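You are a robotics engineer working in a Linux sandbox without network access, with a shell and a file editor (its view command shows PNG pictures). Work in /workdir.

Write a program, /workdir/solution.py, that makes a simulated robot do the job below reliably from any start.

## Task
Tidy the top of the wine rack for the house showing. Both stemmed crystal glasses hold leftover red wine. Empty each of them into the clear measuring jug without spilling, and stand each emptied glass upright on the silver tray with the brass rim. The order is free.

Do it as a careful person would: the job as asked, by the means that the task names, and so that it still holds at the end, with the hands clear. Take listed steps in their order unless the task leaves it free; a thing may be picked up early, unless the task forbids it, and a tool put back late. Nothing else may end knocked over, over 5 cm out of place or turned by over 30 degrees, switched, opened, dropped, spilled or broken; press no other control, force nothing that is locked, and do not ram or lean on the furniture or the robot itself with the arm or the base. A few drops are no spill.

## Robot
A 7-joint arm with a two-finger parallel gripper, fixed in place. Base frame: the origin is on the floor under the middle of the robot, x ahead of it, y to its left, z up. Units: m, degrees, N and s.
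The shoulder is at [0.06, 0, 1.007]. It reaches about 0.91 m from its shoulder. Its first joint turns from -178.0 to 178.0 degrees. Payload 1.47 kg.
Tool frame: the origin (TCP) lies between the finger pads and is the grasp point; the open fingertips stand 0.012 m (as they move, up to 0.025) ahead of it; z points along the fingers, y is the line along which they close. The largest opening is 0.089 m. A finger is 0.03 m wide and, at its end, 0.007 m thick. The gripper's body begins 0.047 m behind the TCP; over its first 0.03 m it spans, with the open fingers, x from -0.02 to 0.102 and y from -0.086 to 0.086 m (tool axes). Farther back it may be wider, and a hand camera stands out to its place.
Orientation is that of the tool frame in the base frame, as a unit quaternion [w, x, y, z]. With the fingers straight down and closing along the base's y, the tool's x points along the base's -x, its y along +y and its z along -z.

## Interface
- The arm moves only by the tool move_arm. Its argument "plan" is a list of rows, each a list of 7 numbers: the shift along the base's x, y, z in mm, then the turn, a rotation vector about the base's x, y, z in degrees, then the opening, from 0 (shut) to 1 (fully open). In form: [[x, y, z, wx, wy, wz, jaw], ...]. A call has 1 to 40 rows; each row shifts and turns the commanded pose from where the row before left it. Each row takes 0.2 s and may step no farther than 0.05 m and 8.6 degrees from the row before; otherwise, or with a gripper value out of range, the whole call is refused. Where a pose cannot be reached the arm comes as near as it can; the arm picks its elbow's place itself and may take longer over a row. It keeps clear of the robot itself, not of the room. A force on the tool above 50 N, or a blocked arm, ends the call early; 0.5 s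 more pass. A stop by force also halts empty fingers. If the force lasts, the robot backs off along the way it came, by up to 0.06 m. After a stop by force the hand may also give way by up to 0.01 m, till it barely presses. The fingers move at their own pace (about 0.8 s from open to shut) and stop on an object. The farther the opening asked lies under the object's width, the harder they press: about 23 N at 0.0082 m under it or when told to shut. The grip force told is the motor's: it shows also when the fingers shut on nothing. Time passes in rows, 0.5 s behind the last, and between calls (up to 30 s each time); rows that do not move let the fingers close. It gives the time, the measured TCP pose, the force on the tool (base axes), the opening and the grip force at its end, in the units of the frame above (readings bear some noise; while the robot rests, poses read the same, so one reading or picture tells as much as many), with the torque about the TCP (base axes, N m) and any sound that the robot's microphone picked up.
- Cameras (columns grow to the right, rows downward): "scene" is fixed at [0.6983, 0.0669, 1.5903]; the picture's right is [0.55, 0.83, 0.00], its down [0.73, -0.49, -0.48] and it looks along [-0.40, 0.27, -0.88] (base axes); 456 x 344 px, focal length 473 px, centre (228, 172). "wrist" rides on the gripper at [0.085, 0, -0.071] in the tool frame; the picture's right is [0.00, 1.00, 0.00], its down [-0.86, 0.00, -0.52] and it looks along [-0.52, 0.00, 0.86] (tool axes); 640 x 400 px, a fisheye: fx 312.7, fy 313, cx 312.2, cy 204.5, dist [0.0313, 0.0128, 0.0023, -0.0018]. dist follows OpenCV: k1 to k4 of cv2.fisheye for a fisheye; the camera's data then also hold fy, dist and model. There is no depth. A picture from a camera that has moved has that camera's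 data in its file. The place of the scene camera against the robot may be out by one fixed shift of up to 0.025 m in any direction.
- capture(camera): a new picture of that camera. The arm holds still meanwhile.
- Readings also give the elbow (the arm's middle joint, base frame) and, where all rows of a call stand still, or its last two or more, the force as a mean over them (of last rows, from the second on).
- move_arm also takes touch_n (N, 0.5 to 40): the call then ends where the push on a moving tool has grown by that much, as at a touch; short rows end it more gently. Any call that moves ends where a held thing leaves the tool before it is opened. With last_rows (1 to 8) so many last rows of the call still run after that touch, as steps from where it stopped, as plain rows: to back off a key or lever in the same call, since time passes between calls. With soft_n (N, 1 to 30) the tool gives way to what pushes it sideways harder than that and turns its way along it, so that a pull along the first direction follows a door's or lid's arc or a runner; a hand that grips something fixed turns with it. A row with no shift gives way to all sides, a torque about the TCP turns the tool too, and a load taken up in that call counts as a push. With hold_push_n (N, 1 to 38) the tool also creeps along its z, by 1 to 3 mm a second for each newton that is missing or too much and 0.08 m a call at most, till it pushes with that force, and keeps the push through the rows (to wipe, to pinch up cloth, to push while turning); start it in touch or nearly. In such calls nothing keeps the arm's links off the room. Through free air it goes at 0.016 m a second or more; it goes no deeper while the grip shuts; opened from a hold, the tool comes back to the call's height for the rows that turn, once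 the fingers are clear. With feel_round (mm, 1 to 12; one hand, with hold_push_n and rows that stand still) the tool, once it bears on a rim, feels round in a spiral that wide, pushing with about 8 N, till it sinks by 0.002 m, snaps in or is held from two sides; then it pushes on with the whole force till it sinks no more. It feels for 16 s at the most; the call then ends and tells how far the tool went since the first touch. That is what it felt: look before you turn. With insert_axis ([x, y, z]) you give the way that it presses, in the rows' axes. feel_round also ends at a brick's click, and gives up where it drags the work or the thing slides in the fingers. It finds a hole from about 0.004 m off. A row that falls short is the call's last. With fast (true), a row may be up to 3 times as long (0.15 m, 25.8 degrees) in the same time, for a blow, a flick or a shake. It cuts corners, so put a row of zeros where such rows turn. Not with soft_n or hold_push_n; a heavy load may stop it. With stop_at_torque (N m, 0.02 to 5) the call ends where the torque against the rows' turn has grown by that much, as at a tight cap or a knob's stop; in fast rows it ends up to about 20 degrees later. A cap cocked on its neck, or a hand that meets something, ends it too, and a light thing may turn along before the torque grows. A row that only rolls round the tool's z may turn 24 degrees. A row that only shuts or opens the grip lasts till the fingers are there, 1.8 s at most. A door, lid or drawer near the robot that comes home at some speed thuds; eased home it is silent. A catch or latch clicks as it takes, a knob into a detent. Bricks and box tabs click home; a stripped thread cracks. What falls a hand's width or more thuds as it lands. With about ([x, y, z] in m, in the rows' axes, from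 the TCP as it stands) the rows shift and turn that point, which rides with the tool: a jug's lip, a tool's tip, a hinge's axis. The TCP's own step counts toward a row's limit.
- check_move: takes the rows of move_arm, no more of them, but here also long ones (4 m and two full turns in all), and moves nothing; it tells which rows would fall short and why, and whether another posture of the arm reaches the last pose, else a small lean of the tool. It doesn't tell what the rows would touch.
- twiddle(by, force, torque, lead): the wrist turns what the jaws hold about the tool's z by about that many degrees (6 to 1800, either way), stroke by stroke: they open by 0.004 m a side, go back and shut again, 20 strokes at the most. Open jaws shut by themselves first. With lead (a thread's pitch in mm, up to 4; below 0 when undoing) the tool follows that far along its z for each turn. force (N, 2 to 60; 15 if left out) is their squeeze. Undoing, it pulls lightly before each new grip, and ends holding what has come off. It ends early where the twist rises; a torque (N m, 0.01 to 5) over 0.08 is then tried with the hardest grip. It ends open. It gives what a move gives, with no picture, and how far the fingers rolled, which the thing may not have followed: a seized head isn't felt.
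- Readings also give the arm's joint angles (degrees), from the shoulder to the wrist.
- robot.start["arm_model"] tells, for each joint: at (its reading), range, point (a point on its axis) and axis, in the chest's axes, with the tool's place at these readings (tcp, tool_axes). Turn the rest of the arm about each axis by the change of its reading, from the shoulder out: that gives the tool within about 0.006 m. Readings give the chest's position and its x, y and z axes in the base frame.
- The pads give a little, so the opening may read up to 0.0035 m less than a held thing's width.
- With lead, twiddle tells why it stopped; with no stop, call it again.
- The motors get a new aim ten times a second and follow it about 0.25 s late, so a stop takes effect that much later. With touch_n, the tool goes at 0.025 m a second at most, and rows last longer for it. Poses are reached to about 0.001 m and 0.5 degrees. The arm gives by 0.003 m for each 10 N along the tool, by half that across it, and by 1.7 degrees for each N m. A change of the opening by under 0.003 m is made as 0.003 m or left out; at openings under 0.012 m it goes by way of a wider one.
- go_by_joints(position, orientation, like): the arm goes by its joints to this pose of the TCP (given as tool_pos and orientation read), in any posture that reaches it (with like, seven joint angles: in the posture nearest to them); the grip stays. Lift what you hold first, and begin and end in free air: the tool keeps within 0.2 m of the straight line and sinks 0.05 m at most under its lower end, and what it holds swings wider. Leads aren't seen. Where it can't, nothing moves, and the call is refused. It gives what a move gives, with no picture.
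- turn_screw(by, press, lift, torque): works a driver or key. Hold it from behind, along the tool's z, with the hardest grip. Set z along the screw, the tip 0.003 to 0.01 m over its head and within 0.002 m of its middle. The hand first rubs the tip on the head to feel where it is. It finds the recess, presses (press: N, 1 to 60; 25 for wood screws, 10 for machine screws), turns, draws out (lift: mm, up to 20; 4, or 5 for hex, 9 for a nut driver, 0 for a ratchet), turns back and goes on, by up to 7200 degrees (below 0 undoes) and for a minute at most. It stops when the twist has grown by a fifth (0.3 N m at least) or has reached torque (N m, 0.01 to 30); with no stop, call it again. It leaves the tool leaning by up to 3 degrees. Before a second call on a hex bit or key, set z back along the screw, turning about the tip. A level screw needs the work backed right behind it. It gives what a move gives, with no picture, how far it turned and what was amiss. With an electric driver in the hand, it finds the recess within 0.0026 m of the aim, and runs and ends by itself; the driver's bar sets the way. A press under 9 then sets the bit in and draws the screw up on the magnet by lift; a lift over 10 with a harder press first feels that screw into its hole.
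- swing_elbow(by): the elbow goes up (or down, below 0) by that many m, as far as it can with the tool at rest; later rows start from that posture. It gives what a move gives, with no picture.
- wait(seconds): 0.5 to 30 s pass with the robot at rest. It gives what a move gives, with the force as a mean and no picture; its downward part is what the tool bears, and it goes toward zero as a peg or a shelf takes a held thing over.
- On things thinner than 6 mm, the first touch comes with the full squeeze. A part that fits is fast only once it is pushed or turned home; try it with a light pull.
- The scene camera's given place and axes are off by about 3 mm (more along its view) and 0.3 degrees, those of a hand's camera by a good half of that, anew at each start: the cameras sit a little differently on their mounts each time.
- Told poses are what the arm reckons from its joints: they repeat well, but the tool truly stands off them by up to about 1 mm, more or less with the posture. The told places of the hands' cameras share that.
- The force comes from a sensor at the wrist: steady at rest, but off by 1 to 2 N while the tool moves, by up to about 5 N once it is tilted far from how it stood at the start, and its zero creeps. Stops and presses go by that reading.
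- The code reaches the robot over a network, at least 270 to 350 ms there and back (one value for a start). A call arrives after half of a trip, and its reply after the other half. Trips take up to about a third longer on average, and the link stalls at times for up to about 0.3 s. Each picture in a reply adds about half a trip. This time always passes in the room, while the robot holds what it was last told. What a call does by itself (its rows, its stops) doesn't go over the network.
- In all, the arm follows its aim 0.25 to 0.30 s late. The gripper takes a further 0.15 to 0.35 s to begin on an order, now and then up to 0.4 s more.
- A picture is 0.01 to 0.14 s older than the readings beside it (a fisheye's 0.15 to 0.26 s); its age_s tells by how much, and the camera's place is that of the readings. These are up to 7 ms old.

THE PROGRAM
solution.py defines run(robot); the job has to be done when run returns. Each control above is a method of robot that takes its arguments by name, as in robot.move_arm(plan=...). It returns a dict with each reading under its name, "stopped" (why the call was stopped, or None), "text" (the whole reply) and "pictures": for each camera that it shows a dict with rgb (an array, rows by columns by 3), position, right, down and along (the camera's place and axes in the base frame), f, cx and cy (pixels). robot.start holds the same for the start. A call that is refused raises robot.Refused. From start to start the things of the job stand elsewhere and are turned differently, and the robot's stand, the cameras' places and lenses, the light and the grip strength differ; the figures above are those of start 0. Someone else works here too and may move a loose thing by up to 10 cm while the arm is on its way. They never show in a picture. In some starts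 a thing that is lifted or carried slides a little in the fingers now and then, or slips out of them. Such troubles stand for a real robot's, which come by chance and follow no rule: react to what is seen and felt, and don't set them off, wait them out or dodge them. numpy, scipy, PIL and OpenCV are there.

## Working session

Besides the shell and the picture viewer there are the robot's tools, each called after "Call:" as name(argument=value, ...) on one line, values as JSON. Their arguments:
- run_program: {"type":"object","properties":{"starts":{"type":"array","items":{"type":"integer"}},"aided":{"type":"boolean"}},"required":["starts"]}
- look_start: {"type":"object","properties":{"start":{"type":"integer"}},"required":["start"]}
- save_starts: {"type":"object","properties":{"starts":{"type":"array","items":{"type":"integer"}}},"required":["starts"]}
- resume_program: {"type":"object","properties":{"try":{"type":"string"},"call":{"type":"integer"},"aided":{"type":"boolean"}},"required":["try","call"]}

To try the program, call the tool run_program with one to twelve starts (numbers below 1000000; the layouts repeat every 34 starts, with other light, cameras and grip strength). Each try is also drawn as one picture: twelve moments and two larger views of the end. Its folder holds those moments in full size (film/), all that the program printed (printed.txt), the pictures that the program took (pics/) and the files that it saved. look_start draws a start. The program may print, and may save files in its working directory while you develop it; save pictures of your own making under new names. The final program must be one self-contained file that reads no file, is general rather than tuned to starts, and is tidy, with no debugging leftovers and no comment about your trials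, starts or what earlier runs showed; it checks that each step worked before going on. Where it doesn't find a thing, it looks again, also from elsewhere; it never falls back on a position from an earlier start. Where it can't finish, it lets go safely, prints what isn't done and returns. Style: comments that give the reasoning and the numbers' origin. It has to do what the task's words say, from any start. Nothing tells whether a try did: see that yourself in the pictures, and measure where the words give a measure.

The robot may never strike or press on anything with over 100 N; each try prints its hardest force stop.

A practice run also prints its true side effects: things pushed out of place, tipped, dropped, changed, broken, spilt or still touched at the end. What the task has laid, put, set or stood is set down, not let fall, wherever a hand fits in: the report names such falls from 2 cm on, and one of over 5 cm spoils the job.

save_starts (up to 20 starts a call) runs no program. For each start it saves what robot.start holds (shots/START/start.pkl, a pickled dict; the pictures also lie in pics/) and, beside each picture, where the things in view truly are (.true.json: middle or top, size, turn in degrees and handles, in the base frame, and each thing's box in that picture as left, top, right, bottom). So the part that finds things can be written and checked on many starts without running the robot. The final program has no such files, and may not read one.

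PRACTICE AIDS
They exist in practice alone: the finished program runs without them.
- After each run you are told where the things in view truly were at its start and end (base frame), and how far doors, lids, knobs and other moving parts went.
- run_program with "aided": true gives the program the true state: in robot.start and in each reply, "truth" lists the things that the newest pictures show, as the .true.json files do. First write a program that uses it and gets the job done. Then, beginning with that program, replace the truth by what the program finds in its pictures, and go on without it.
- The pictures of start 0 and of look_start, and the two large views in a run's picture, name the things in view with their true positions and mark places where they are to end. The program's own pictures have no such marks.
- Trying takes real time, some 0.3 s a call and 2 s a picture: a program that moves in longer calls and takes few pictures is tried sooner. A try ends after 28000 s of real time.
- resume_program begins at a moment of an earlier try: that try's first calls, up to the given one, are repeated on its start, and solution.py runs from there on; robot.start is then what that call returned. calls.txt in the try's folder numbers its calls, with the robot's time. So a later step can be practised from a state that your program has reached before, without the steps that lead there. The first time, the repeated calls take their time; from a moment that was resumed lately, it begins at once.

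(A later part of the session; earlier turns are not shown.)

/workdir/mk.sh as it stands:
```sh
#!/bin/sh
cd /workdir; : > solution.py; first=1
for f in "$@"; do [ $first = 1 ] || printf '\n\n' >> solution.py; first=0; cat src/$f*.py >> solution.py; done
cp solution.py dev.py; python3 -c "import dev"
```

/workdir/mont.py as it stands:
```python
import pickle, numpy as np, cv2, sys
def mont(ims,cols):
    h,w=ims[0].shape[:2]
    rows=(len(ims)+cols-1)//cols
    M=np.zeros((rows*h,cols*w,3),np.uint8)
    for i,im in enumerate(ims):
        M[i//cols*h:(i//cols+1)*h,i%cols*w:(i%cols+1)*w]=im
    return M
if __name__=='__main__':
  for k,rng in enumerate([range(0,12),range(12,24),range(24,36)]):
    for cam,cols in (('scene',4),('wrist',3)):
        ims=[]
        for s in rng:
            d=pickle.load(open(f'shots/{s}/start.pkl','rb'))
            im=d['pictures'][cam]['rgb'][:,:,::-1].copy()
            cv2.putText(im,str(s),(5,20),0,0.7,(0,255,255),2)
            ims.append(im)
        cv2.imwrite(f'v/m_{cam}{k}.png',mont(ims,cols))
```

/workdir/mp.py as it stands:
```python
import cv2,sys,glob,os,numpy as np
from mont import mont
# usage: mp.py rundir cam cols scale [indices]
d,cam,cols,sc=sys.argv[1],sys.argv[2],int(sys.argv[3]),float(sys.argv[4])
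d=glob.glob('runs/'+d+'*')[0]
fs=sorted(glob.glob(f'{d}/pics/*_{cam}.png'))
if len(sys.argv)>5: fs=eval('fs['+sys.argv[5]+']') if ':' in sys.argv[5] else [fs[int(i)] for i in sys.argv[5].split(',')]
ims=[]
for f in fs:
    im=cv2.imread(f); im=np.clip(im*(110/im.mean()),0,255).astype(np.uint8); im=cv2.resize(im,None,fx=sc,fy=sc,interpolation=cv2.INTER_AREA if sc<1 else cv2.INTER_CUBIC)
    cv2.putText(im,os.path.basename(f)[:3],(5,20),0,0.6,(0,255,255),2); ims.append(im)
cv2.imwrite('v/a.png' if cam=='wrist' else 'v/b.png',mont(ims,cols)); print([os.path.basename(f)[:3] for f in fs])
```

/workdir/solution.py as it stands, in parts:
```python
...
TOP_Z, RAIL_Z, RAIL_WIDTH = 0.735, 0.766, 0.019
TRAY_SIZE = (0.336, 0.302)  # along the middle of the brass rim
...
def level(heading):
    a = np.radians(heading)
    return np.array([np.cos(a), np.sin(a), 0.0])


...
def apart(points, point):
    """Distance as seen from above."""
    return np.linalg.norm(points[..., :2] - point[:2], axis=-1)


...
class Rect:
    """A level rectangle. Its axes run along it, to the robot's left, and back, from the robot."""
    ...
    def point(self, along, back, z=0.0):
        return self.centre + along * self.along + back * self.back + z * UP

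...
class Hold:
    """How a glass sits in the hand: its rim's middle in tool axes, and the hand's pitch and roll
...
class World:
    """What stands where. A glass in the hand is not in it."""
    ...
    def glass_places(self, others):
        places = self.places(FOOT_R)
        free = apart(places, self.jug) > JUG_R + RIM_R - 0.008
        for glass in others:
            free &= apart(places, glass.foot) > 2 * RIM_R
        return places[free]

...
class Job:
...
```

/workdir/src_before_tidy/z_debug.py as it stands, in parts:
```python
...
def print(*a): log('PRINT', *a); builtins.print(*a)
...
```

View /workdir/v/a.png

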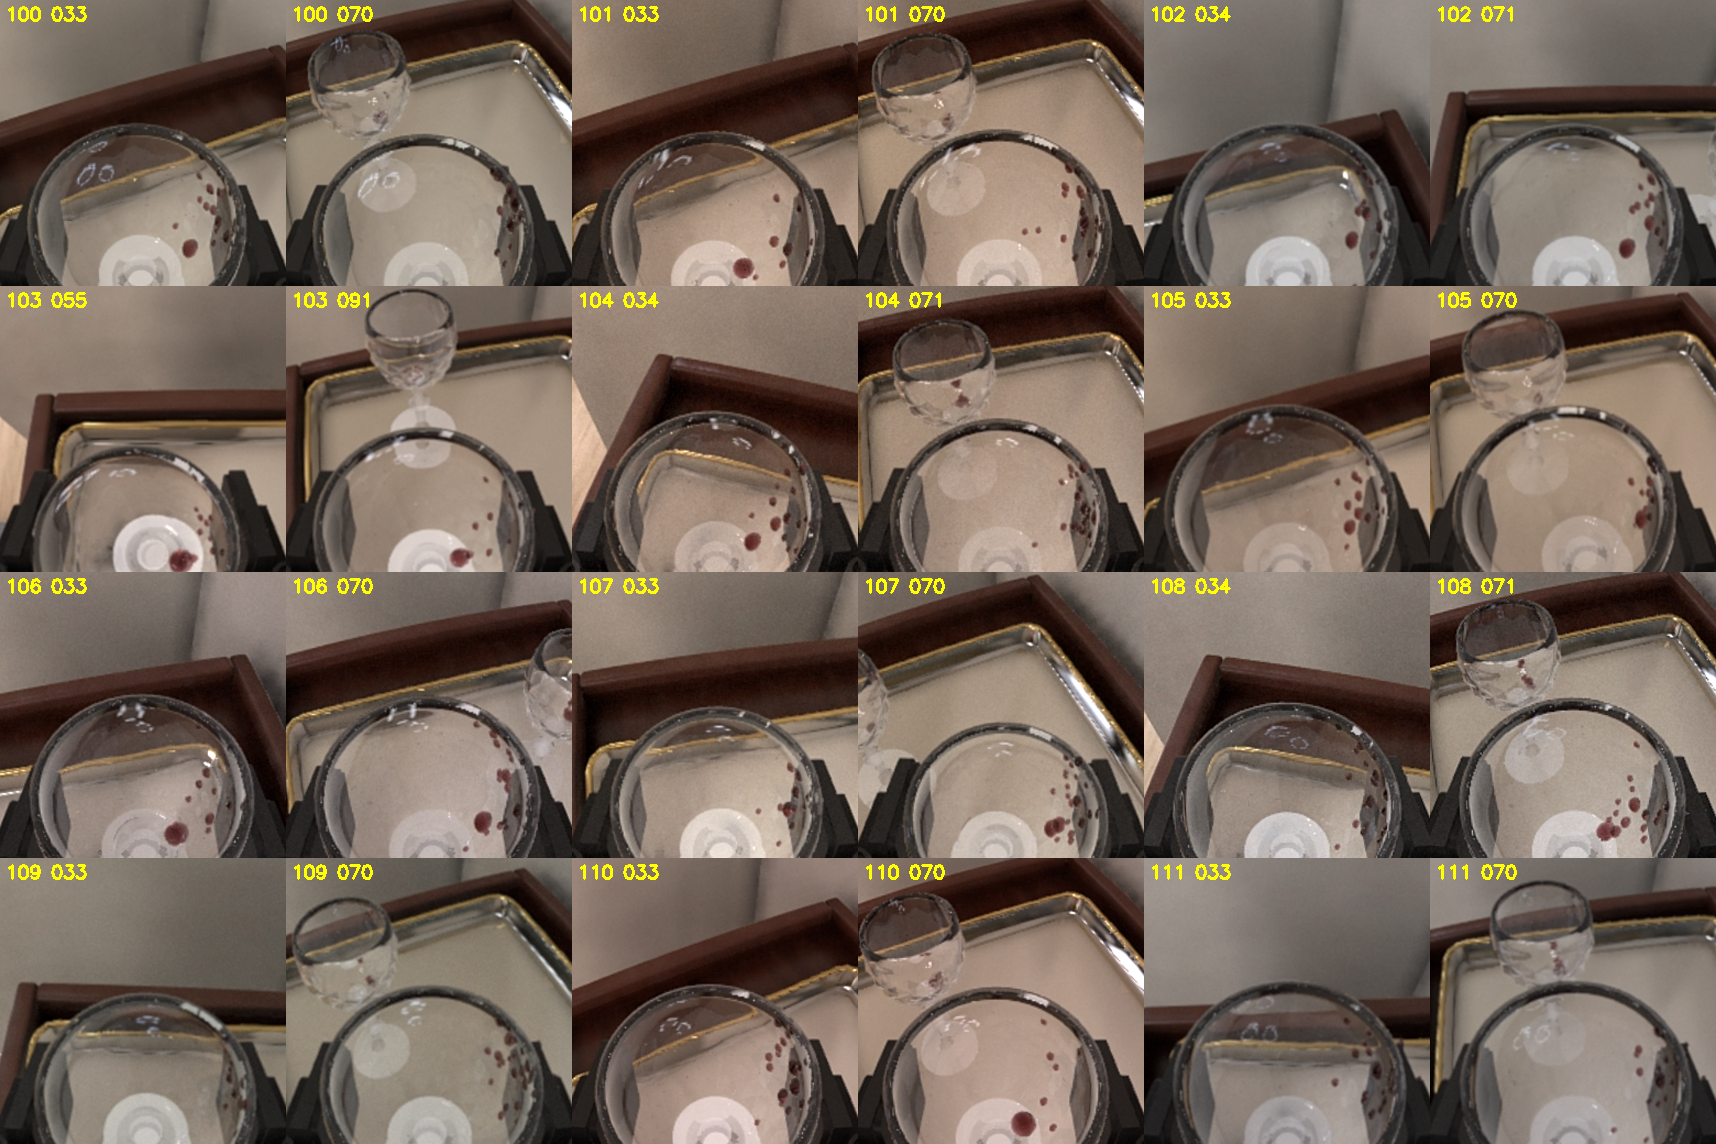

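Call:
run_program(starts=[112,113,114,115,116,117,118,119,120,121,122,123], aided=false)

```text
start 112: the program ran to its end; ended at 162 s after 60 calls; force stops 0; side effects: none; picture: runs/022_start112/film.png
truly, at the start (base frame, m): crystal wine glass middle [0.566, 0.22, 0.804], turned -32.0 degrees; measuring jug middle [0.647, 0.349, 0.807], turned -71.0 degrees; brass-rimmed tray top [0.404, 0.489, 0.74], turned 135.0 degrees; crystal wine glass middle [0.449, 0.233, 0.804], turned -131.0 degrees
truly, at the end (base frame, m): crystal wine glass middle [0.316, 0.496, 0.808], turned 6.0 degrees; measuring jug middle [0.647, 0.349, 0.807], turned -71.0 degrees; brass-rimmed tray top [0.404, 0.489, 0.74], turned 135.0 degrees; crystal wine glass middle [0.403, 0.41, 0.808], turned -118.0 degrees
Both glasses are empty and stand on the tray.

start 113: the program ran to its end; ended at 165 s after 60 calls; force stops 0; side effects: none; picture: runs/022_start113/film.png
truly, at the start (base frame, m): crystal wine glass middle [0.499, 0.194, 0.804], turned 135.0 degrees; measuring jug middle [0.612, 0.343, 0.807], turned -135.0 degrees; brass-rimmed tray top [0.378, 0.477, 0.74], turned 135.0 degrees; crystal wine glass middle [0.479, 0.281, 0.804], turned 152.0 degrees
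truly, at the end (base frame, m): crystal wine glass middle [0.294, 0.481, 0.808], turned 175.0 degrees; measuring jug middle [0.612, 0.343, 0.807], turned -135.0 degrees; brass-rimmed tray top [0.378, 0.477, 0.74], turned 135.0 degrees; crystal wine glass middle [0.382, 0.394, 0.808], turned -151.0 degrees; brass-rimmed tray middle [0.378, 0.477, 0.75], turned 135.0 degrees
Both glasses are empty and stand on the tray.

start 114: the program ran to its end; ended at 159 s after 60 calls; force stops 0; side effects: none; picture: runs/022_start114/film.png
truly, at the start (base frame, m): crystal wine glass middle [0.523, 0.174, 0.804], turned 7.0 degrees; measuring jug middle [0.604, 0.292, 0.807], turned 130.0 degrees; brass-rimmed tray top [0.362, 0.447, 0.74], turned 135.0 degrees; crystal wine glass middle [0.463, 0.251, 0.804], turned 152.0 degrees
truly, at the end (base frame, m): crystal wine glass middle [0.274, 0.453, 0.808], turned 70.0 degrees; measuring jug middle [0.604, 0.292, 0.807], turned 130.0 degrees; brass-rimmed tray top [0.362, 0.447, 0.74], turned 135.0 degrees; crystal wine glass middle [0.366, 0.372, 0.808], turned 171.0 degrees
Both glasses are empty and stand on the tray.

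start 115: the program ran to its end; ended at 167 s after 60 calls; force stops 0; side effects: none; picture: runs/022_start115/film.png
truly, at the start (base frame, m): crystal wine glass middle [0.525, 0.164, 0.804], turned 62.0 degrees; measuring jug middle [0.62, 0.292, 0.807], turned -116.0 degrees; brass-rimmed tray top [0.335, 0.45, 0.74], turned 135.0 degrees; crystal wine glass middle [0.436, 0.254, 0.804], turned 152.0 degrees
truly, at the end (base frame, m): crystal wine glass middle [0.246, 0.456, 0.808], turned 124.0 degrees; measuring jug middle [0.62, 0.292, 0.807], turned -116.0 degrees; brass-rimmed tray top [0.335, 0.45, 0.74], turned 135.0 degrees; crystal wine glass middle [0.369, 0.49, 0.808], turned 156.0 degrees
Both glasses are empty and stand on the tray.

start 116: the program ran to its end; ended at 160 s after 60 calls; force stops 0; side effects: none; picture: runs/022_start116/film.png
truly, at the start (base frame, m): crystal wine glass middle [0.424, 0.191, 0.804], turned -65.0 degrees; measuring jug middle [0.528, 0.357, 0.807], turned -135.0 degrees; brass-rimmed tray top [0.294, 0.491, 0.74], turned 135.0 degrees; crystal wine glass middle [0.395, 0.295, 0.804], turned 152.0 degrees
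truly, at the end (base frame, m): crystal wine glass middle [0.211, 0.496, 0.808], turned -15.0 degrees; measuring jug middle [0.528, 0.357, 0.807], turned -135.0 degrees; brass-rimmed tray top [0.294, 0.491, 0.74], turned 135.0 degrees; crystal wine glass middle [0.3, 0.413, 0.808], turned -157.0 degrees
Both glasses are empty and stand on the tray.

start 117: the program ran to its end; ended at 164 s after 60 calls; force stops 0; side effects: none; picture: runs/022_start117/film.png
truly, at the start (base frame, m): crystal wine glass middle [0.573, 0.12, 0.804], turned 135.0 degrees; measuring jug middle [0.687, 0.268, 0.807], turned -135.0 degrees; brass-rimmed tray top [0.453, 0.402, 0.74], turned 135.0 degrees; crystal wine glass middle [0.554, 0.206, 0.804], turned 152.0 degrees
truly, at the end (base frame, m): crystal wine glass middle [0.359, 0.407, 0.808], turned 159.0 degrees; measuring jug middle [0.687, 0.268, 0.807], turned -135.0 degrees; brass-rimmed tray top [0.453, 0.402, 0.74], turned 135.0 degrees; crystal wine glass middle [0.448, 0.327, 0.808], turned -173.0 degrees; brass-rimmed tray middle [0.453, 0.402, 0.75], turned 135.0 degrees
Both glasses are empty and stand on the tray.

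start 118: the program ran to its end; ended at 161 s after 60 calls; force stops 0; side effects: none; picture: runs/022_start118/film.png
truly, at the start (base frame, m): crystal wine glass middle [0.527, 0.146, 0.804], turned 44.0 degrees; measuring jug middle [0.612, 0.298, 0.807], turned -30.0 degrees; brass-rimmed tray top [0.33, 0.455, 0.74], turned 135.0 degrees; crystal wine glass middle [0.431, 0.26, 0.804], turned 152.0 degrees
truly, at the end (base frame, m): crystal wine glass middle [0.25, 0.457, 0.808], turned 102.0 degrees; measuring jug middle [0.612, 0.298, 0.807], turned -30.0 degrees; brass-rimmed tray top [0.33, 0.455, 0.74], turned 135.0 degrees; crystal wine glass middle [0.335, 0.376, 0.808], turned 169.0 degrees
Both glasses are empty and stand on the tray.

start 119: the program ran to its end; ended at 164 s after 60 calls; force stops 0; side effects: none; picture: runs/022_start119/film.png
truly, at the start (base frame, m): crystal wine glass middle [0.525, 0.216, 0.804], turned -26.0 degrees; measuring jug middle [0.576, 0.374, 0.807], turned 132.0 degrees; brass-rimmed tray top [0.334, 0.522, 0.74], turned 135.0 degrees; crystal wine glass middle [0.435, 0.326, 0.804], turned 152.0 degrees
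truly, at the end (base frame, m): crystal wine glass middle [0.249, 0.531, 0.808], turned 30.0 degrees; measuring jug middle [0.576, 0.374, 0.807], turned 132.0 degrees; brass-rimmed tray top [0.334, 0.522, 0.74], turned 135.0 degrees; crystal wine glass middle [0.334, 0.446, 0.808], turned 178.0 degrees
Both glasses are empty and stand on the tray.

start 120: the program ran to its end; ended at 162 s after 60 calls; force stops 0; side effects: none; picture: runs/022_start120/film.png
truly, at the start (base frame, m): crystal wine glass middle [0.544, 0.235, 0.804], turned -173.0 degrees; measuring jug middle [0.602, 0.39, 0.807], turned -135.0 degrees; brass-rimmed tray top [0.368, 0.524, 0.74], turned 135.0 degrees; crystal wine glass middle [0.47, 0.328, 0.804], turned 152.0 degrees
truly, at the end (base frame, m): crystal wine glass middle [0.284, 0.529, 0.808], turned -116.0 degrees; measuring jug middle [0.602, 0.39, 0.807], turned -135.0 degrees; brass-rimmed tray top [0.368, 0.524, 0.74], turned 135.0 degrees; crystal wine glass middle [0.368, 0.446, 0.808], turned -172.0 degrees
Both glasses are empty and stand on the tray.

start 121: the program ran to its end; ended at 159 s after 60 calls; force stops 0; side effects: none; picture: runs/022_start121/film.png
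truly, at the start (base frame, m): crystal wine glass middle [0.491, 0.132, 0.804], turned 135.0 degrees; measuring jug middle [0.604, 0.28, 0.807], turned -135.0 degrees; brass-rimmed tray top [0.371, 0.414, 0.74], turned 135.0 degrees; crystal wine glass middle [0.472, 0.218, 0.804], turned 152.0 degrees; brass-rimmed tray middle [0.371, 0.414, 0.75], turned 135.0 degrees
truly, at the end (base frame, m): crystal wine glass middle [0.367, 0.489, 0.808], turned 136.0 degrees; measuring jug middle [0.604, 0.28, 0.807], turned -135.0 degrees; brass-rimmed tray top [0.371, 0.414, 0.74], turned 135.0 degrees; crystal wine glass middle [0.331, 0.369, 0.808], turned -142.0 degrees
Both glasses are empty and stand on the tray.

start 122: the program ran to its end; ended at 164 s after 60 calls; force stops 0; side effects: none; picture: runs/022_start122/film.png
truly, at the start (base frame, m): crystal wine glass middle [0.505, 0.188, 0.804], turned 135.0 degrees; measuring jug middle [0.618, 0.337, 0.807], turned -135.0 degrees; brass-rimmed tray top [0.385, 0.471, 0.74], turned 135.0 degrees; crystal wine glass middle [0.486, 0.275, 0.804], turned 152.0 degrees
truly, at the end (base frame, m): crystal wine glass middle [0.301, 0.477, 0.808], turned 145.0 degrees; measuring jug middle [0.618, 0.337, 0.807], turned -135.0 degrees; brass-rimmed tray top [0.385, 0.471, 0.74], turned 135.0 degrees; crystal wine glass middle [0.386, 0.391, 0.808], turned -156.0 degrees; brass-rimmed tray middle [0.385, 0.471, 0.75], turned 135.0 degrees
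Both glasses are empty and stand on the tray.

start 123: the program ran to its end; ended at 234 s after 87 calls; force stops 0; side effects: none; picture: runs/022_start123/film.png
truly, at the start (base frame, m): crystal wine glass middle [0.626, 0.241, 0.804], turned -163.0 degrees; measuring jug middle [0.675, 0.392, 0.807], turned -135.0 degrees; brass-rimmed tray top [0.441, 0.526, 0.74], turned 135.0 degrees; crystal wine glass middle [0.542, 0.33, 0.804], turned 152.0 degrees
truly, at the end (base frame, m): crystal wine glass middle [0.359, 0.527, 0.808], turned -142.0 degrees; measuring jug middle [0.688, 0.348, 0.807], turned -134.0 degrees; brass-rimmed tray top [0.441, 0.526, 0.74], turned 135.0 degrees; crystal wine glass middle [0.444, 0.441, 0.808], turned -164.0 degrees
Starting the step afresh: the jug no longer stands where it was seen
Both glasses are empty and stand on the tray.
```

```bash
cd /workdir && python3 mp.py 022_start123 wrist 4 0.7 :12 && head -32 runs/022_start123/calls.txt
```

```text
['000', '003', '005', '009', '013', '018', '020', '025', '027', '032', '040', '043']
1 7.1 s go_by_joints
2 7.5 s capture
3 10.6 s go_by_joints
4 11.0 s capture
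5 14.9 s check_move
6 19.0 s move_arm
7 19.4 s capture
8 21.8 s move_arm
9 26.4 s move_arm
10 26.9 s capture
11 30.0 s move_arm
12 34.5 s move_arm
13 34.9 s capture
14 39.2 s move_arm
15 39.7 s capture
16 41.4 s check_move
17 46.1 s move_arm
18 46.5 s capture
19 50.4 s move_arm
20 50.8 s capture
21 52.3 s check_move
22 58.0 s move_arm
23 58.4 s capture
24 60.9 s move_arm
25 65.7 s move_arm
26 67.7 s move_arm
27 71.6 s move_arm
28 74.3 s go_by_joints
29 74.7 s capture
30 77.7 s go_by_joints
31 78.1 s capture
32 81.3 s check_move
```

View /workdir/v/a.png

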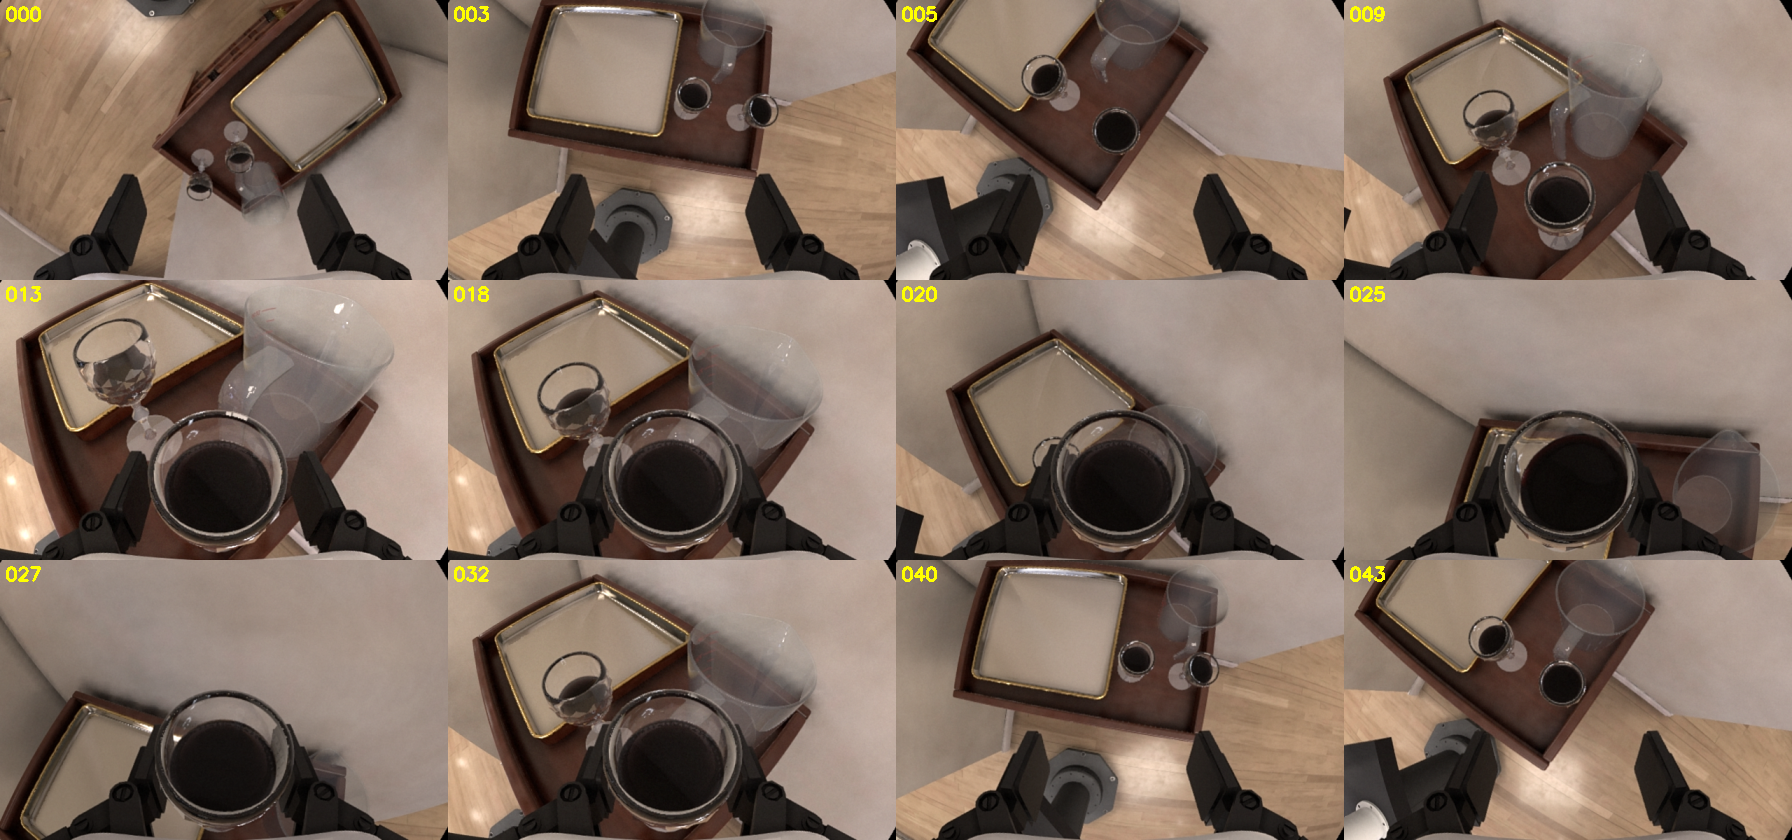

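Call:
run_program(starts=[124,125,126,127,128,129,130,131,132,133,134,135], aided=false)

```text
start 124: the program ran to its end; ended at 167 s after 60 calls; force stops 0; side effects: none; picture: runs/023_start124/film.png
truly, at the start (base frame, m): crystal wine glass middle [0.568, 0.221, 0.804], turned -134.0 degrees; measuring jug middle [0.661, 0.379, 0.807], turned -135.0 degrees; brass-rimmed tray top [0.428, 0.513, 0.74], turned 135.0 degrees; crystal wine glass middle [0.529, 0.317, 0.804], turned 152.0 degrees
truly, at the end (base frame, m): crystal wine glass middle [0.344, 0.516, 0.808], turned -112.0 degrees; measuring jug middle [0.661, 0.379, 0.807], turned -135.0 degrees; brass-rimmed tray top [0.428, 0.513, 0.74], turned 135.0 degrees; crystal wine glass middle [0.431, 0.433, 0.808], turned -178.0 degrees
Both glasses are empty and stand on the tray.

start 125: the program ran to its end; ended at 171 s after 60 calls; force stops 0; side effects: none; picture: runs/023_start125/film.png
truly, at the start (base frame, m): crystal wine glass middle [0.553, 0.168, 0.804], turned -105.0 degrees; measuring jug middle [0.639, 0.316, 0.807], turned -135.0 degrees; brass-rimmed tray top [0.405, 0.45, 0.74], turned 135.0 degrees; crystal wine glass middle [0.506, 0.255, 0.804], turned 152.0 degrees
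truly, at the end (base frame, m): crystal wine glass middle [0.4, 0.531, 0.808], turned -77.0 degrees; measuring jug middle [0.639, 0.316, 0.807], turned -135.0 degrees; brass-rimmed tray top [0.405, 0.45, 0.74], turned 135.0 degrees; crystal wine glass middle [0.37, 0.408, 0.808], turned -159.0 degrees
Both glasses are empty and stand on the tray.

start 126: the program ran to its end; ended at 168 s after 60 calls; force stops 0; side effects: none; picture: runs/023_start126/film.png
truly, at the start (base frame, m): crystal wine glass middle [0.494, 0.187, 0.804], turned -178.0 degrees; measuring jug middle [0.572, 0.348, 0.807], turned 127.0 degrees; brass-rimmed tray top [0.304, 0.481, 0.74], turned 135.0 degrees; crystal wine glass middle [0.405, 0.285, 0.804], turned 152.0 degrees
truly, at the end (base frame, m): crystal wine glass middle [0.212, 0.501, 0.808], turned -151.0 degrees; measuring jug middle [0.572, 0.348, 0.807], turned 127.0 degrees; brass-rimmed tray top [0.304, 0.481, 0.74], turned 135.0 degrees; crystal wine glass middle [0.332, 0.526, 0.808], turned 143.0 degrees
Both glasses are empty and stand on the tray.

start 127: the program ran to its end; ended at 166 s after 60 calls; force stops 0; side effects: none; picture: runs/023_start127/film.png
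truly, at the start (base frame, m): crystal wine glass middle [0.598, 0.183, 0.804], turned 107.0 degrees; measuring jug middle [0.673, 0.32, 0.807], turned -135.0 degrees; brass-rimmed tray top [0.44, 0.454, 0.74], turned 135.0 degrees; crystal wine glass middle [0.541, 0.258, 0.804], turned 152.0 degrees
truly, at the end (base frame, m): crystal wine glass middle [0.354, 0.455, 0.808], turned 133.0 degrees; measuring jug middle [0.673, 0.32, 0.807], turned -135.0 degrees; brass-rimmed tray top [0.44, 0.454, 0.74], turned 135.0 degrees; crystal wine glass middle [0.444, 0.372, 0.808], turned -157.0 degrees
Both glasses are empty and stand on the tray.

start 128: the program ran to its end; ended at 207 s after 76 calls; force stops 0; side effects: none; picture: runs/023_start128/film.png
truly, at the start (base frame, m): crystal wine glass middle [0.531, 0.244, 0.804], turned 56.0 degrees; measuring jug middle [0.641, 0.358, 0.807], turned -135.0 degrees; brass-rimmed tray top [0.371, 0.556, 0.74], turned 135.0 degrees; crystal wine glass middle [0.467, 0.322, 0.804], turned -45.0 degrees
truly, at the end (base frame, m): crystal wine glass middle [0.279, 0.562, 0.808], turned 97.0 degrees; measuring jug middle [0.641, 0.358, 0.807], turned -135.0 degrees; brass-rimmed tray top [0.371, 0.556, 0.74], turned 135.0 degrees; crystal wine glass middle [0.402, 0.6, 0.808], turned -49.0 degrees
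Starting the step afresh: the glass has slid in the fingers
Both glasses are empty and stand on the tray.

start 129: the program ran to its end; ended at 171 s after 60 calls; force stops 0; side effects: none; picture: runs/023_start129/film.png
truly, at the start (base frame, m): crystal wine glass middle [0.498, 0.202, 0.804], turned 147.0 degrees; measuring jug middle [0.599, 0.387, 0.807], turned -135.0 degrees; brass-rimmed tray top [0.366, 0.521, 0.74], turned 135.0 degrees; crystal wine glass middle [0.467, 0.325, 0.804], turned 152.0 degrees
truly, at the end (base frame, m): crystal wine glass middle [0.281, 0.522, 0.808], turned -171.0 degrees; measuring jug middle [0.599, 0.387, 0.807], turned -135.0 degrees; brass-rimmed tray top [0.366, 0.521, 0.74], turned 135.0 degrees; crystal wine glass middle [0.371, 0.437, 0.808], turned 173.0 degrees
Both glasses are empty and stand on the tray.

start 130: the program ran to its end; ended at 160 s after 60 calls; force stops 0; side effects: none; picture: runs/023_start130/film.png
truly, at the start (base frame, m): crystal wine glass middle [0.597, 0.174, 0.804], turned -175.0 degrees; measuring jug middle [0.669, 0.316, 0.807], turned -135.0 degrees; brass-rimmed tray top [0.436, 0.45, 0.74], turned 135.0 degrees; crystal wine glass middle [0.537, 0.254, 0.804], turned 152.0 degrees
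truly, at the end (base frame, m): crystal wine glass middle [0.351, 0.45, 0.808], turned -146.0 degrees; measuring jug middle [0.669, 0.316, 0.807], turned -135.0 degrees; brass-rimmed tray top [0.436, 0.45, 0.74], turned 135.0 degrees; crystal wine glass middle [0.432, 0.372, 0.808], turned -157.0 degrees
Both glasses are empty and stand on the tray.

start 131: the program ran to its end; ended at 165 s after 60 calls; force stops 0; side effects: none; picture: runs/023_start131/film.png
truly, at the start (base frame, m): crystal wine glass middle [0.59, 0.204, 0.804], turned 66.0 degrees; measuring jug middle [0.682, 0.365, 0.807], turned -140.0 degrees; brass-rimmed tray top [0.402, 0.525, 0.74], turned 135.0 degrees; crystal wine glass middle [0.503, 0.329, 0.804], turned 152.0 degrees
truly, at the end (base frame, m): crystal wine glass middle [0.306, 0.53, 0.808], turned 109.0 degrees; measuring jug middle [0.682, 0.365, 0.807], turned -140.0 degrees; brass-rimmed tray top [0.402, 0.525, 0.74], turned 135.0 degrees; crystal wine glass middle [0.436, 0.561, 0.808], turned 178.0 degrees
Both glasses are empty and stand on the tray.

start 132: the program ran to its end; ended at 164 s after 60 calls; force stops 0; side effects: none; picture: runs/023_start132/film.png
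truly, at the start (base frame, m): crystal wine glass middle [0.55, 0.159, 0.804], turned 137.0 degrees; measuring jug middle [0.645, 0.31, 0.807], turned -135.0 degrees; brass-rimmed tray top [0.412, 0.444, 0.74], turned 135.0 degrees; crystal wine glass middle [0.513, 0.248, 0.804], turned 152.0 degrees
truly, at the end (base frame, m): crystal wine glass middle [0.327, 0.448, 0.808], turned 164.0 degrees; measuring jug middle [0.645, 0.31, 0.807], turned -135.0 degrees; brass-rimmed tray top [0.412, 0.444, 0.74], turned 135.0 degrees; crystal wine glass middle [0.414, 0.364, 0.808], turned -156.0 degrees; brass-rimmed tray middle [0.412, 0.444, 0.75], turned 135.0 degrees
Both glasses are empty and stand on the tray.

start 133: the program ran to its end; ended at 166 s after 60 calls; force stops 0; side effects: none; picture: runs/023_start133/film.png
truly, at the start (base frame, m): crystal wine glass middle [0.537, 0.156, 0.804], turned 135.0 degrees; measuring jug middle [0.65, 0.305, 0.807], turned -135.0 degrees; brass-rimmed tray top [0.416, 0.439, 0.74], turned 135.0 degrees; crystal wine glass middle [0.518, 0.243, 0.804], turned 152.0 degrees
truly, at the end (base frame, m): crystal wine glass middle [0.336, 0.44, 0.808], turned 160.0 degrees; measuring jug middle [0.65, 0.305, 0.807], turned -135.0 degrees; brass-rimmed tray top [0.416, 0.439, 0.74], turned 135.0 degrees; crystal wine glass middle [0.423, 0.355, 0.808], turned -157.0 degrees; brass-rimmed tray middle [0.416, 0.439, 0.75], turned 135.0 degrees
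Both glasses are empty and stand on the tray.

start 134: the program ran to its end; ended at 164 s after 60 calls; force stops 0; side effects: none; picture: runs/023_start134/film.png
truly, at the start (base frame, m): crystal wine glass middle [0.537, 0.156, 0.804], turned 135.0 degrees; measuring jug middle [0.65, 0.305, 0.807], turned -135.0 degrees; brass-rimmed tray top [0.416, 0.439, 0.74], turned 135.0 degrees; crystal wine glass middle [0.518, 0.243, 0.804], turned 152.0 degrees
truly, at the end (base frame, m): crystal wine glass middle [0.33, 0.445, 0.808], turned 161.0 degrees; measuring jug middle [0.65, 0.305, 0.807], turned -135.0 degrees; brass-rimmed tray top [0.416, 0.439, 0.74], turned 135.0 degrees; crystal wine glass middle [0.417, 0.361, 0.808], turned -157.0 degrees; brass-rimmed tray middle [0.416, 0.439, 0.75], turned 135.0 degrees
Both glasses are empty and stand on the tray.

start 135: the program ran to its end; ended at 162 s after 60 calls; force stops 0; side effects: none; picture: runs/023_start135/film.png
truly, at the start (base frame, m): crystal wine glass middle [0.537, 0.156, 0.804], turned 135.0 degrees; measuring jug middle [0.65, 0.305, 0.807], turned -135.0 degrees; brass-rimmed tray top [0.416, 0.439, 0.74], turned 135.0 degrees; crystal wine glass middle [0.518, 0.243, 0.804], turned 152.0 degrees; brass-rimmed tray middle [0.416, 0.439, 0.75], turned 135.0 degrees
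truly, at the end (base frame, m): crystal wine glass middle [0.335, 0.439, 0.808], turned 165.0 degrees; measuring jug middle [0.65, 0.305, 0.807], turned -135.0 degrees; brass-rimmed tray top [0.416, 0.439, 0.74], turned 135.0 degrees; crystal wine glass middle [0.423, 0.358, 0.808], turned -157.0 degrees; brass-rimmed tray middle [0.416, 0.439, 0.75], turned 135.0 degrees
Both glasses are empty and stand on the tray.
```

```bash
cd /workdir && cp solution.py final_v1.py && cat > src/x_fault.py <<'EOF'
# development only: wrong beliefs, to exercise the recovery paths
FAULT = dict(kind=None, armed=False, done=False)
_survey, _changed, _pose, _grasps, _plain_run = Job.survey, World.changed, Hold.pose, plan_grasps, run
def survey(self):
    _survey(self)
    w, rng = self.world, FAULT['rng']
    if FAULT['done']: return
    if FAULT['kind'] == 'glass':
        g = _grasps(self.arm, w, w.glasses)[0][0]
        p = w.glass_places([o for o in w.glasses if o is not g]); d = apart(p, g.foot)
        p = p[(d > 0.015) & (d < 0.08) & (p[:, 2] == TOP_Z)]
        new = p[rng.integers(len(p))]; print('FAULT glass believed off by', np.round(new - g.foot, 3)); g.foot = new; FAULT['done'] = True
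    if FAULT['kind'] == 'tray':
        s = rng.choice([-1, 1]) * rng.uniform(0.05, 0.1)
        w.tray = Rect(w.tray.point(s, 0), w.tray.heading + 5, TRAY_SIZE); print('FAULT tray off by', s); FAULT['done'] = True
def changed(self, view):
    FAULT['armed'] = FAULT['kind'] == 'late' and not FAULT['done']
    return _changed(self, view)
def pose(self, foot, heading):
    if FAULT['armed']:
        FAULT['armed'], FAULT['done'] = False, True
        rng = FAULT['rng']; a = rng.uniform(60, 300); r = rng.uniform(0.012, 0.06)
        print('FAULT late', round(a), round(r, 3)); foot = foot + r * level(heading + a)
    return _pose(self, foot, heading)
def plan_grasps(arm, world, glasses):
    o = _grasps(arm, world, glasses)
    want = {'p35': 35, 'p45': 45}.get(FAULT['kind'])
    return [x for x in o if x[2] == want] + o
Job.survey, World.changed, Hold.pose = survey, changed, pose
def run(robot):
    seed = int(robot.start['pictures']['scene']['rgb'].astype(np.int64).sum())
    FAULT['rng'] = np.random.default_rng(seed)
    FAULT['kind'] = KINDS[seed % len(KINDS)]; print('FAULT', FAULT['kind'])
    _plain_run(robot)
KINDS = ['glass', 'late', 'late', 'tray', 'p35', 'p45']
EOF
./mk.sh a_ b_ c_ d_ e_ f_ x_ z_
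```

```text
(no output)
```

Call:
run_program(starts=[0,1,2,3,4,5,6,7,8,9,10,12], aided=true)

```text
start 0: the program ran to its end; ended at 200 s after 76 calls; force stops 0; side effects: none; picture: runs/024_start0/film.png
truly, at the start (base frame, m): crystal wine glass middle [0.461, 0.232, 0.804], turned 135.0 degrees; measuring jug middle [0.581, 0.373, 0.807], turned -47.0 degrees; brass-rimmed tray top [0.341, 0.515, 0.74], turned 135.0 degrees; crystal wine glass middle [0.442, 0.319, 0.804], turned 152.0 degrees
truly, at the end (base frame, m): crystal wine glass middle [0.258, 0.521, 0.808], turned 165.0 degrees; measuring jug middle [0.581, 0.373, 0.807], turned -47.0 degrees; brass-rimmed tray top [0.341, 0.515, 0.74], turned 135.0 degrees; crystal wine glass middle [0.341, 0.433, 0.808], turned 178.0 degrees
FAULT p35
Starting the step afresh: the glass has slid in the fingers
Both glasses are empty and stand on the tray.

start 1: the program ran to its end; ended at 160 s after 60 calls; force stops 0; side effects: none; picture: runs/024_start1/film.png
truly, at the start (base frame, m): crystal wine glass middle [0.516, 0.153, 0.804], turned 135.0 degrees; measuring jug middle [0.57, 0.314, 0.807], turned -135.0 degrees; brass-rimmed tray top [0.337, 0.448, 0.74], turned 135.0 degrees; crystal wine glass middle [0.438, 0.252, 0.804], turned 152.0 degrees
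truly, at the end (base frame, m): crystal wine glass middle [0.252, 0.452, 0.808], turned -177.0 degrees; measuring jug middle [0.57, 0.314, 0.807], turned -135.0 degrees; brass-rimmed tray top [0.337, 0.448, 0.74], turned 135.0 degrees; crystal wine glass middle [0.339, 0.367, 0.808], turned -174.0 degrees
FAULT tray
FAULT tray off by -0.07259748928791528
Both glasses are empty and stand on the tray.

start 2: the program ran to its end; ended at 183 s after 70 calls; force stops 0; side effects: none; picture: runs/024_start2/film.png
truly, at the start (base frame, m): crystal wine glass middle [0.47, 0.152, 0.804], turned 135.0 degrees; measuring jug middle [0.584, 0.301, 0.807], turned -135.0 degrees; brass-rimmed tray top [0.35, 0.435, 0.74], turned 135.0 degrees; crystal wine glass middle [0.451, 0.239, 0.804], turned 152.0 degrees
truly, at the end (base frame, m): crystal wine glass middle [0.267, 0.442, 0.808], turned -175.0 degrees; measuring jug middle [0.584, 0.301, 0.807], turned -135.0 degrees; brass-rimmed tray top [0.35, 0.435, 0.74], turned 135.0 degrees; crystal wine glass middle [0.353, 0.357, 0.808], turned -154.0 degrees; brass-rimmed tray middle [0.35, 0.435, 0.75], turned 135.0 degrees
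FAULT late
FAULT late 280 0.035
Starting the step afresh: a move was cut short: stopped in row 11: the force on the tool changed by as much as was asked; the commanded pose now lies on the row's line, as far along as the tool got
Both glasses are empty and stand on the tray.

start 3: the program ran to its end; ended at 180 s after 68 calls; force stops 0; side effects: none; picture: runs/024_start3/film.png
truly, at the start (base frame, m): crystal wine glass middle [0.57, 0.194, 0.804], turned 135.0 degrees; measuring jug middle [0.683, 0.343, 0.807], turned -135.0 degrees; brass-rimmed tray top [0.441, 0.499, 0.74], turned -46.0 degrees; crystal wine glass middle [0.551, 0.281, 0.804], turned 152.0 degrees
truly, at the end (base frame, m): crystal wine glass middle [0.349, 0.505, 0.808], turned 170.0 degrees; measuring jug middle [0.683, 0.343, 0.807], turned -135.0 degrees; brass-rimmed tray top [0.441, 0.499, 0.74], turned -46.0 degrees; crystal wine glass middle [0.443, 0.419, 0.808], turned -164.0 degrees
FAULT glass
FAULT glass believed off by [0.021 0.022 0.   ]
Starting the step afresh: things no longer stand where they were seen
Both glasses are empty and stand on the tray.

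start 4: the program ran to its end; ended at 317 s after 129 calls; force stops 0; side effects: none; picture: runs/024_start4/film.png
truly, at the start (base frame, m): crystal wine glass middle [0.564, 0.129, 0.804], turned 135.0 degrees; measuring jug middle [0.678, 0.277, 0.807], turned -135.0 degrees; brass-rimmed tray top [0.444, 0.412, 0.74], turned 135.0 degrees; crystal wine glass middle [0.545, 0.216, 0.804], turned 152.0 degrees
truly, at the end (base frame, m): crystal wine glass middle [0.362, 0.412, 0.808], turned 176.0 degrees; measuring jug middle [0.678, 0.277, 0.807], turned -135.0 degrees; brass-rimmed tray top [0.444, 0.412, 0.74], turned 135.0 degrees; crystal wine glass middle [0.437, 0.32, 0.808], turned -154.0 degrees; brass-rimmed tray middle [0.444, 0.412, 0.75], turned 135.0 degrees
FAULT p45
Starting the step afresh: there is no room to pour
Starting the step afresh: there is no room to pour
Starting the step afresh: there is no room to pour
Both glasses are empty and stand on the tray.

start 5: the program ran to its end; ended at 179 s after 68 calls; force stops 0; side effects: none; picture: runs/024_start5/film.png
truly, at the start (base frame, m): crystal wine glass middle [0.53, 0.093, 0.804], turned 135.0 degrees; measuring jug middle [0.667, 0.248, 0.807], turned -145.0 degrees; brass-rimmed tray top [0.409, 0.375, 0.74], turned 135.0 degrees; crystal wine glass middle [0.511, 0.18, 0.804], turned 152.0 degrees
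truly, at the end (base frame, m): crystal wine glass middle [0.404, 0.457, 0.808], turned 161.0 degrees; measuring jug middle [0.667, 0.248, 0.807], turned -145.0 degrees; brass-rimmed tray top [0.409, 0.375, 0.74], turned 135.0 degrees; crystal wine glass middle [0.366, 0.337, 0.808], turned -177.0 degrees; brass-rimmed tray middle [0.409, 0.375, 0.75], turned 135.0 degrees
FAULT glass
FAULT glass believed off by [-0.041  0.025  0.   ]
Starting the step afresh: things no longer stand where they were seen
Both glasses are empty and stand on the tray.

start 6: the program ran to its end; ended at 174 s after 68 calls; force stops 0; side effects: none; picture: runs/024_start6/film.png
truly, at the start (base frame, m): crystal wine glass middle [0.497, 0.125, 0.804], turned 135.0 degrees; measuring jug middle [0.611, 0.274, 0.807], turned -135.0 degrees; brass-rimmed tray top [0.377, 0.408, 0.74], turned 135.0 degrees; crystal wine glass middle [0.478, 0.212, 0.804], turned 152.0 degrees
truly, at the end (base frame, m): crystal wine glass middle [0.369, 0.489, 0.808], turned 129.0 degrees; measuring jug middle [0.611, 0.274, 0.807], turned -135.0 degrees; brass-rimmed tray top [0.377, 0.408, 0.74], turned 135.0 degrees; crystal wine glass middle [0.337, 0.367, 0.808], turned -144.0 degrees; brass-rimmed tray middle [0.377, 0.408, 0.75], turned 135.0 degrees
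FAULT glass
FAULT glass believed off by [0.002 0.03  0.   ]
Starting the step afresh: things no longer stand where they were seen
Both glasses are empty and stand on the tray.

start 7: the program ran to its end; ended at 180 s after 68 calls; force stops 0; side effects: none; picture: runs/024_start7/film.png
truly, at the start (base frame, m): crystal wine glass middle [0.53, 0.234, 0.804], turned 135.0 degrees; measuring jug middle [0.627, 0.414, 0.807], turned 17.0 degrees; brass-rimmed tray top [0.374, 0.548, 0.74], turned -44.0 degrees; crystal wine glass middle [0.48, 0.327, 0.804], turned -29.0 degrees
truly, at the end (base frame, m): crystal wine glass middle [0.293, 0.554, 0.808], turned 158.0 degrees; measuring jug middle [0.627, 0.414, 0.807], turned 17.0 degrees; brass-rimmed tray top [0.374, 0.548, 0.74], turned -44.0 degrees; crystal wine glass middle [0.379, 0.467, 0.808], turned -7.0 degrees
FAULT glass
FAULT glass believed off by [ 0.041  0.062 -0.   ]
Starting the step afresh: things no longer stand where they were seen
Both glasses are empty and stand on the tray.

start 8: the program ran to its end; ended at 176 s after 68 calls; force stops 0; side effects: none; picture: runs/024_start8/film.png
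truly, at the start (base frame, m): crystal wine glass middle [0.567, 0.126, 0.804], turned 135.0 degrees; measuring jug middle [0.681, 0.275, 0.807], turned -135.0 degrees; brass-rimmed tray top [0.447, 0.409, 0.74], turned 135.0 degrees; crystal wine glass middle [0.548, 0.213, 0.804], turned 152.0 degrees
truly, at the end (base frame, m): crystal wine glass middle [0.435, 0.49, 0.808], turned 174.0 degrees; measuring jug middle [0.681, 0.275, 0.807], turned -135.0 degrees; brass-rimmed tray top [0.447, 0.409, 0.74], turned 135.0 degrees; crystal wine glass middle [0.401, 0.37, 0.808], turned -160.0 degrees; brass-rimmed tray middle [0.447, 0.409, 0.75], turned 135.0 degrees
FAULT glass
FAULT glass believed off by [-0.032  0.007  0.   ]
Starting the step afresh: things no longer stand where they were seen
Both glasses are empty and stand on the tray.

start 9: the program ran to its end; ended at 179 s after 70 calls; force stops 0; side effects: none; picture: runs/024_start9/film.png
truly, at the start (base frame, m): crystal wine glass middle [0.568, 0.196, 0.804], turned 135.0 degrees; measuring jug middle [0.672, 0.361, 0.807], turned -65.0 degrees; brass-rimmed tray top [0.422, 0.523, 0.74], turned 130.0 degrees; crystal wine glass middle [0.549, 0.283, 0.804], turned 152.0 degrees
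truly, at the end (base frame, m): crystal wine glass middle [0.335, 0.534, 0.808], turned 176.0 degrees; measuring jug middle [0.672, 0.361, 0.807], turned -65.0 degrees; brass-rimmed tray top [0.422, 0.523, 0.74], turned 130.0 degrees; crystal wine glass middle [0.415, 0.439, 0.808], turned 158.0 degrees
FAULT late
FAULT late 237 0.027
Starting the step afresh: a move was cut short: stopped in row 8: the force on the tool changed by as much as was asked; the commanded pose now lies on the row's line, as far along as the tool got
Both glasses are empty and stand on the tray.

start 10: the program ran to its end; ended at 183 s after 70 calls; force stops 0; side effects: none; picture: runs/024_start10/film.png
truly, at the start (base frame, m): crystal wine glass middle [0.566, 0.22, 0.804], turned -32.0 degrees; measuring jug middle [0.647, 0.349, 0.807], turned -71.0 degrees; brass-rimmed tray top [0.404, 0.489, 0.74], turned 135.0 degrees; crystal wine glass middle [0.449, 0.233, 0.804], turned -131.0 degrees
truly, at the end (base frame, m): crystal wine glass middle [0.318, 0.492, 0.808], turned 0.0 degrees; measuring jug middle [0.647, 0.349, 0.807], turned -71.0 degrees; brass-rimmed tray top [0.404, 0.489, 0.74], turned 135.0 degrees; crystal wine glass middle [0.404, 0.405, 0.808], turned -121.0 degrees
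FAULT late
FAULT late 129 0.024
Starting the step afresh: a move was cut short: stopped in row 8: the force on the tool changed by as much as was asked; the commanded pose now lies on the row's line, as far along as the tool got
Both glasses are empty and stand on the tray.

start 12: the program ran to its end; ended at 156 s after 60 calls; force stops 0; side effects: none; picture: runs/024_start12/film.png
truly, at the start (base frame, m): crystal wine glass middle [0.523, 0.174, 0.804], turned 7.0 degrees; measuring jug middle [0.604, 0.292, 0.807], turned 130.0 degrees; brass-rimmed tray top [0.362, 0.447, 0.74], turned 135.0 degrees; crystal wine glass middle [0.463, 0.251, 0.804], turned 152.0 degrees
truly, at the end (base frame, m): crystal wine glass middle [0.27, 0.459, 0.808], turned 51.0 degrees; measuring jug middle [0.604, 0.292, 0.807], turned 130.0 degrees; brass-rimmed tray top [0.362, 0.447, 0.74], turned 135.0 degrees; crystal wine glass middle [0.398, 0.486, 0.808], turned 179.0 degrees
FAULT p45
Both glasses are empty and stand on the tray.
```

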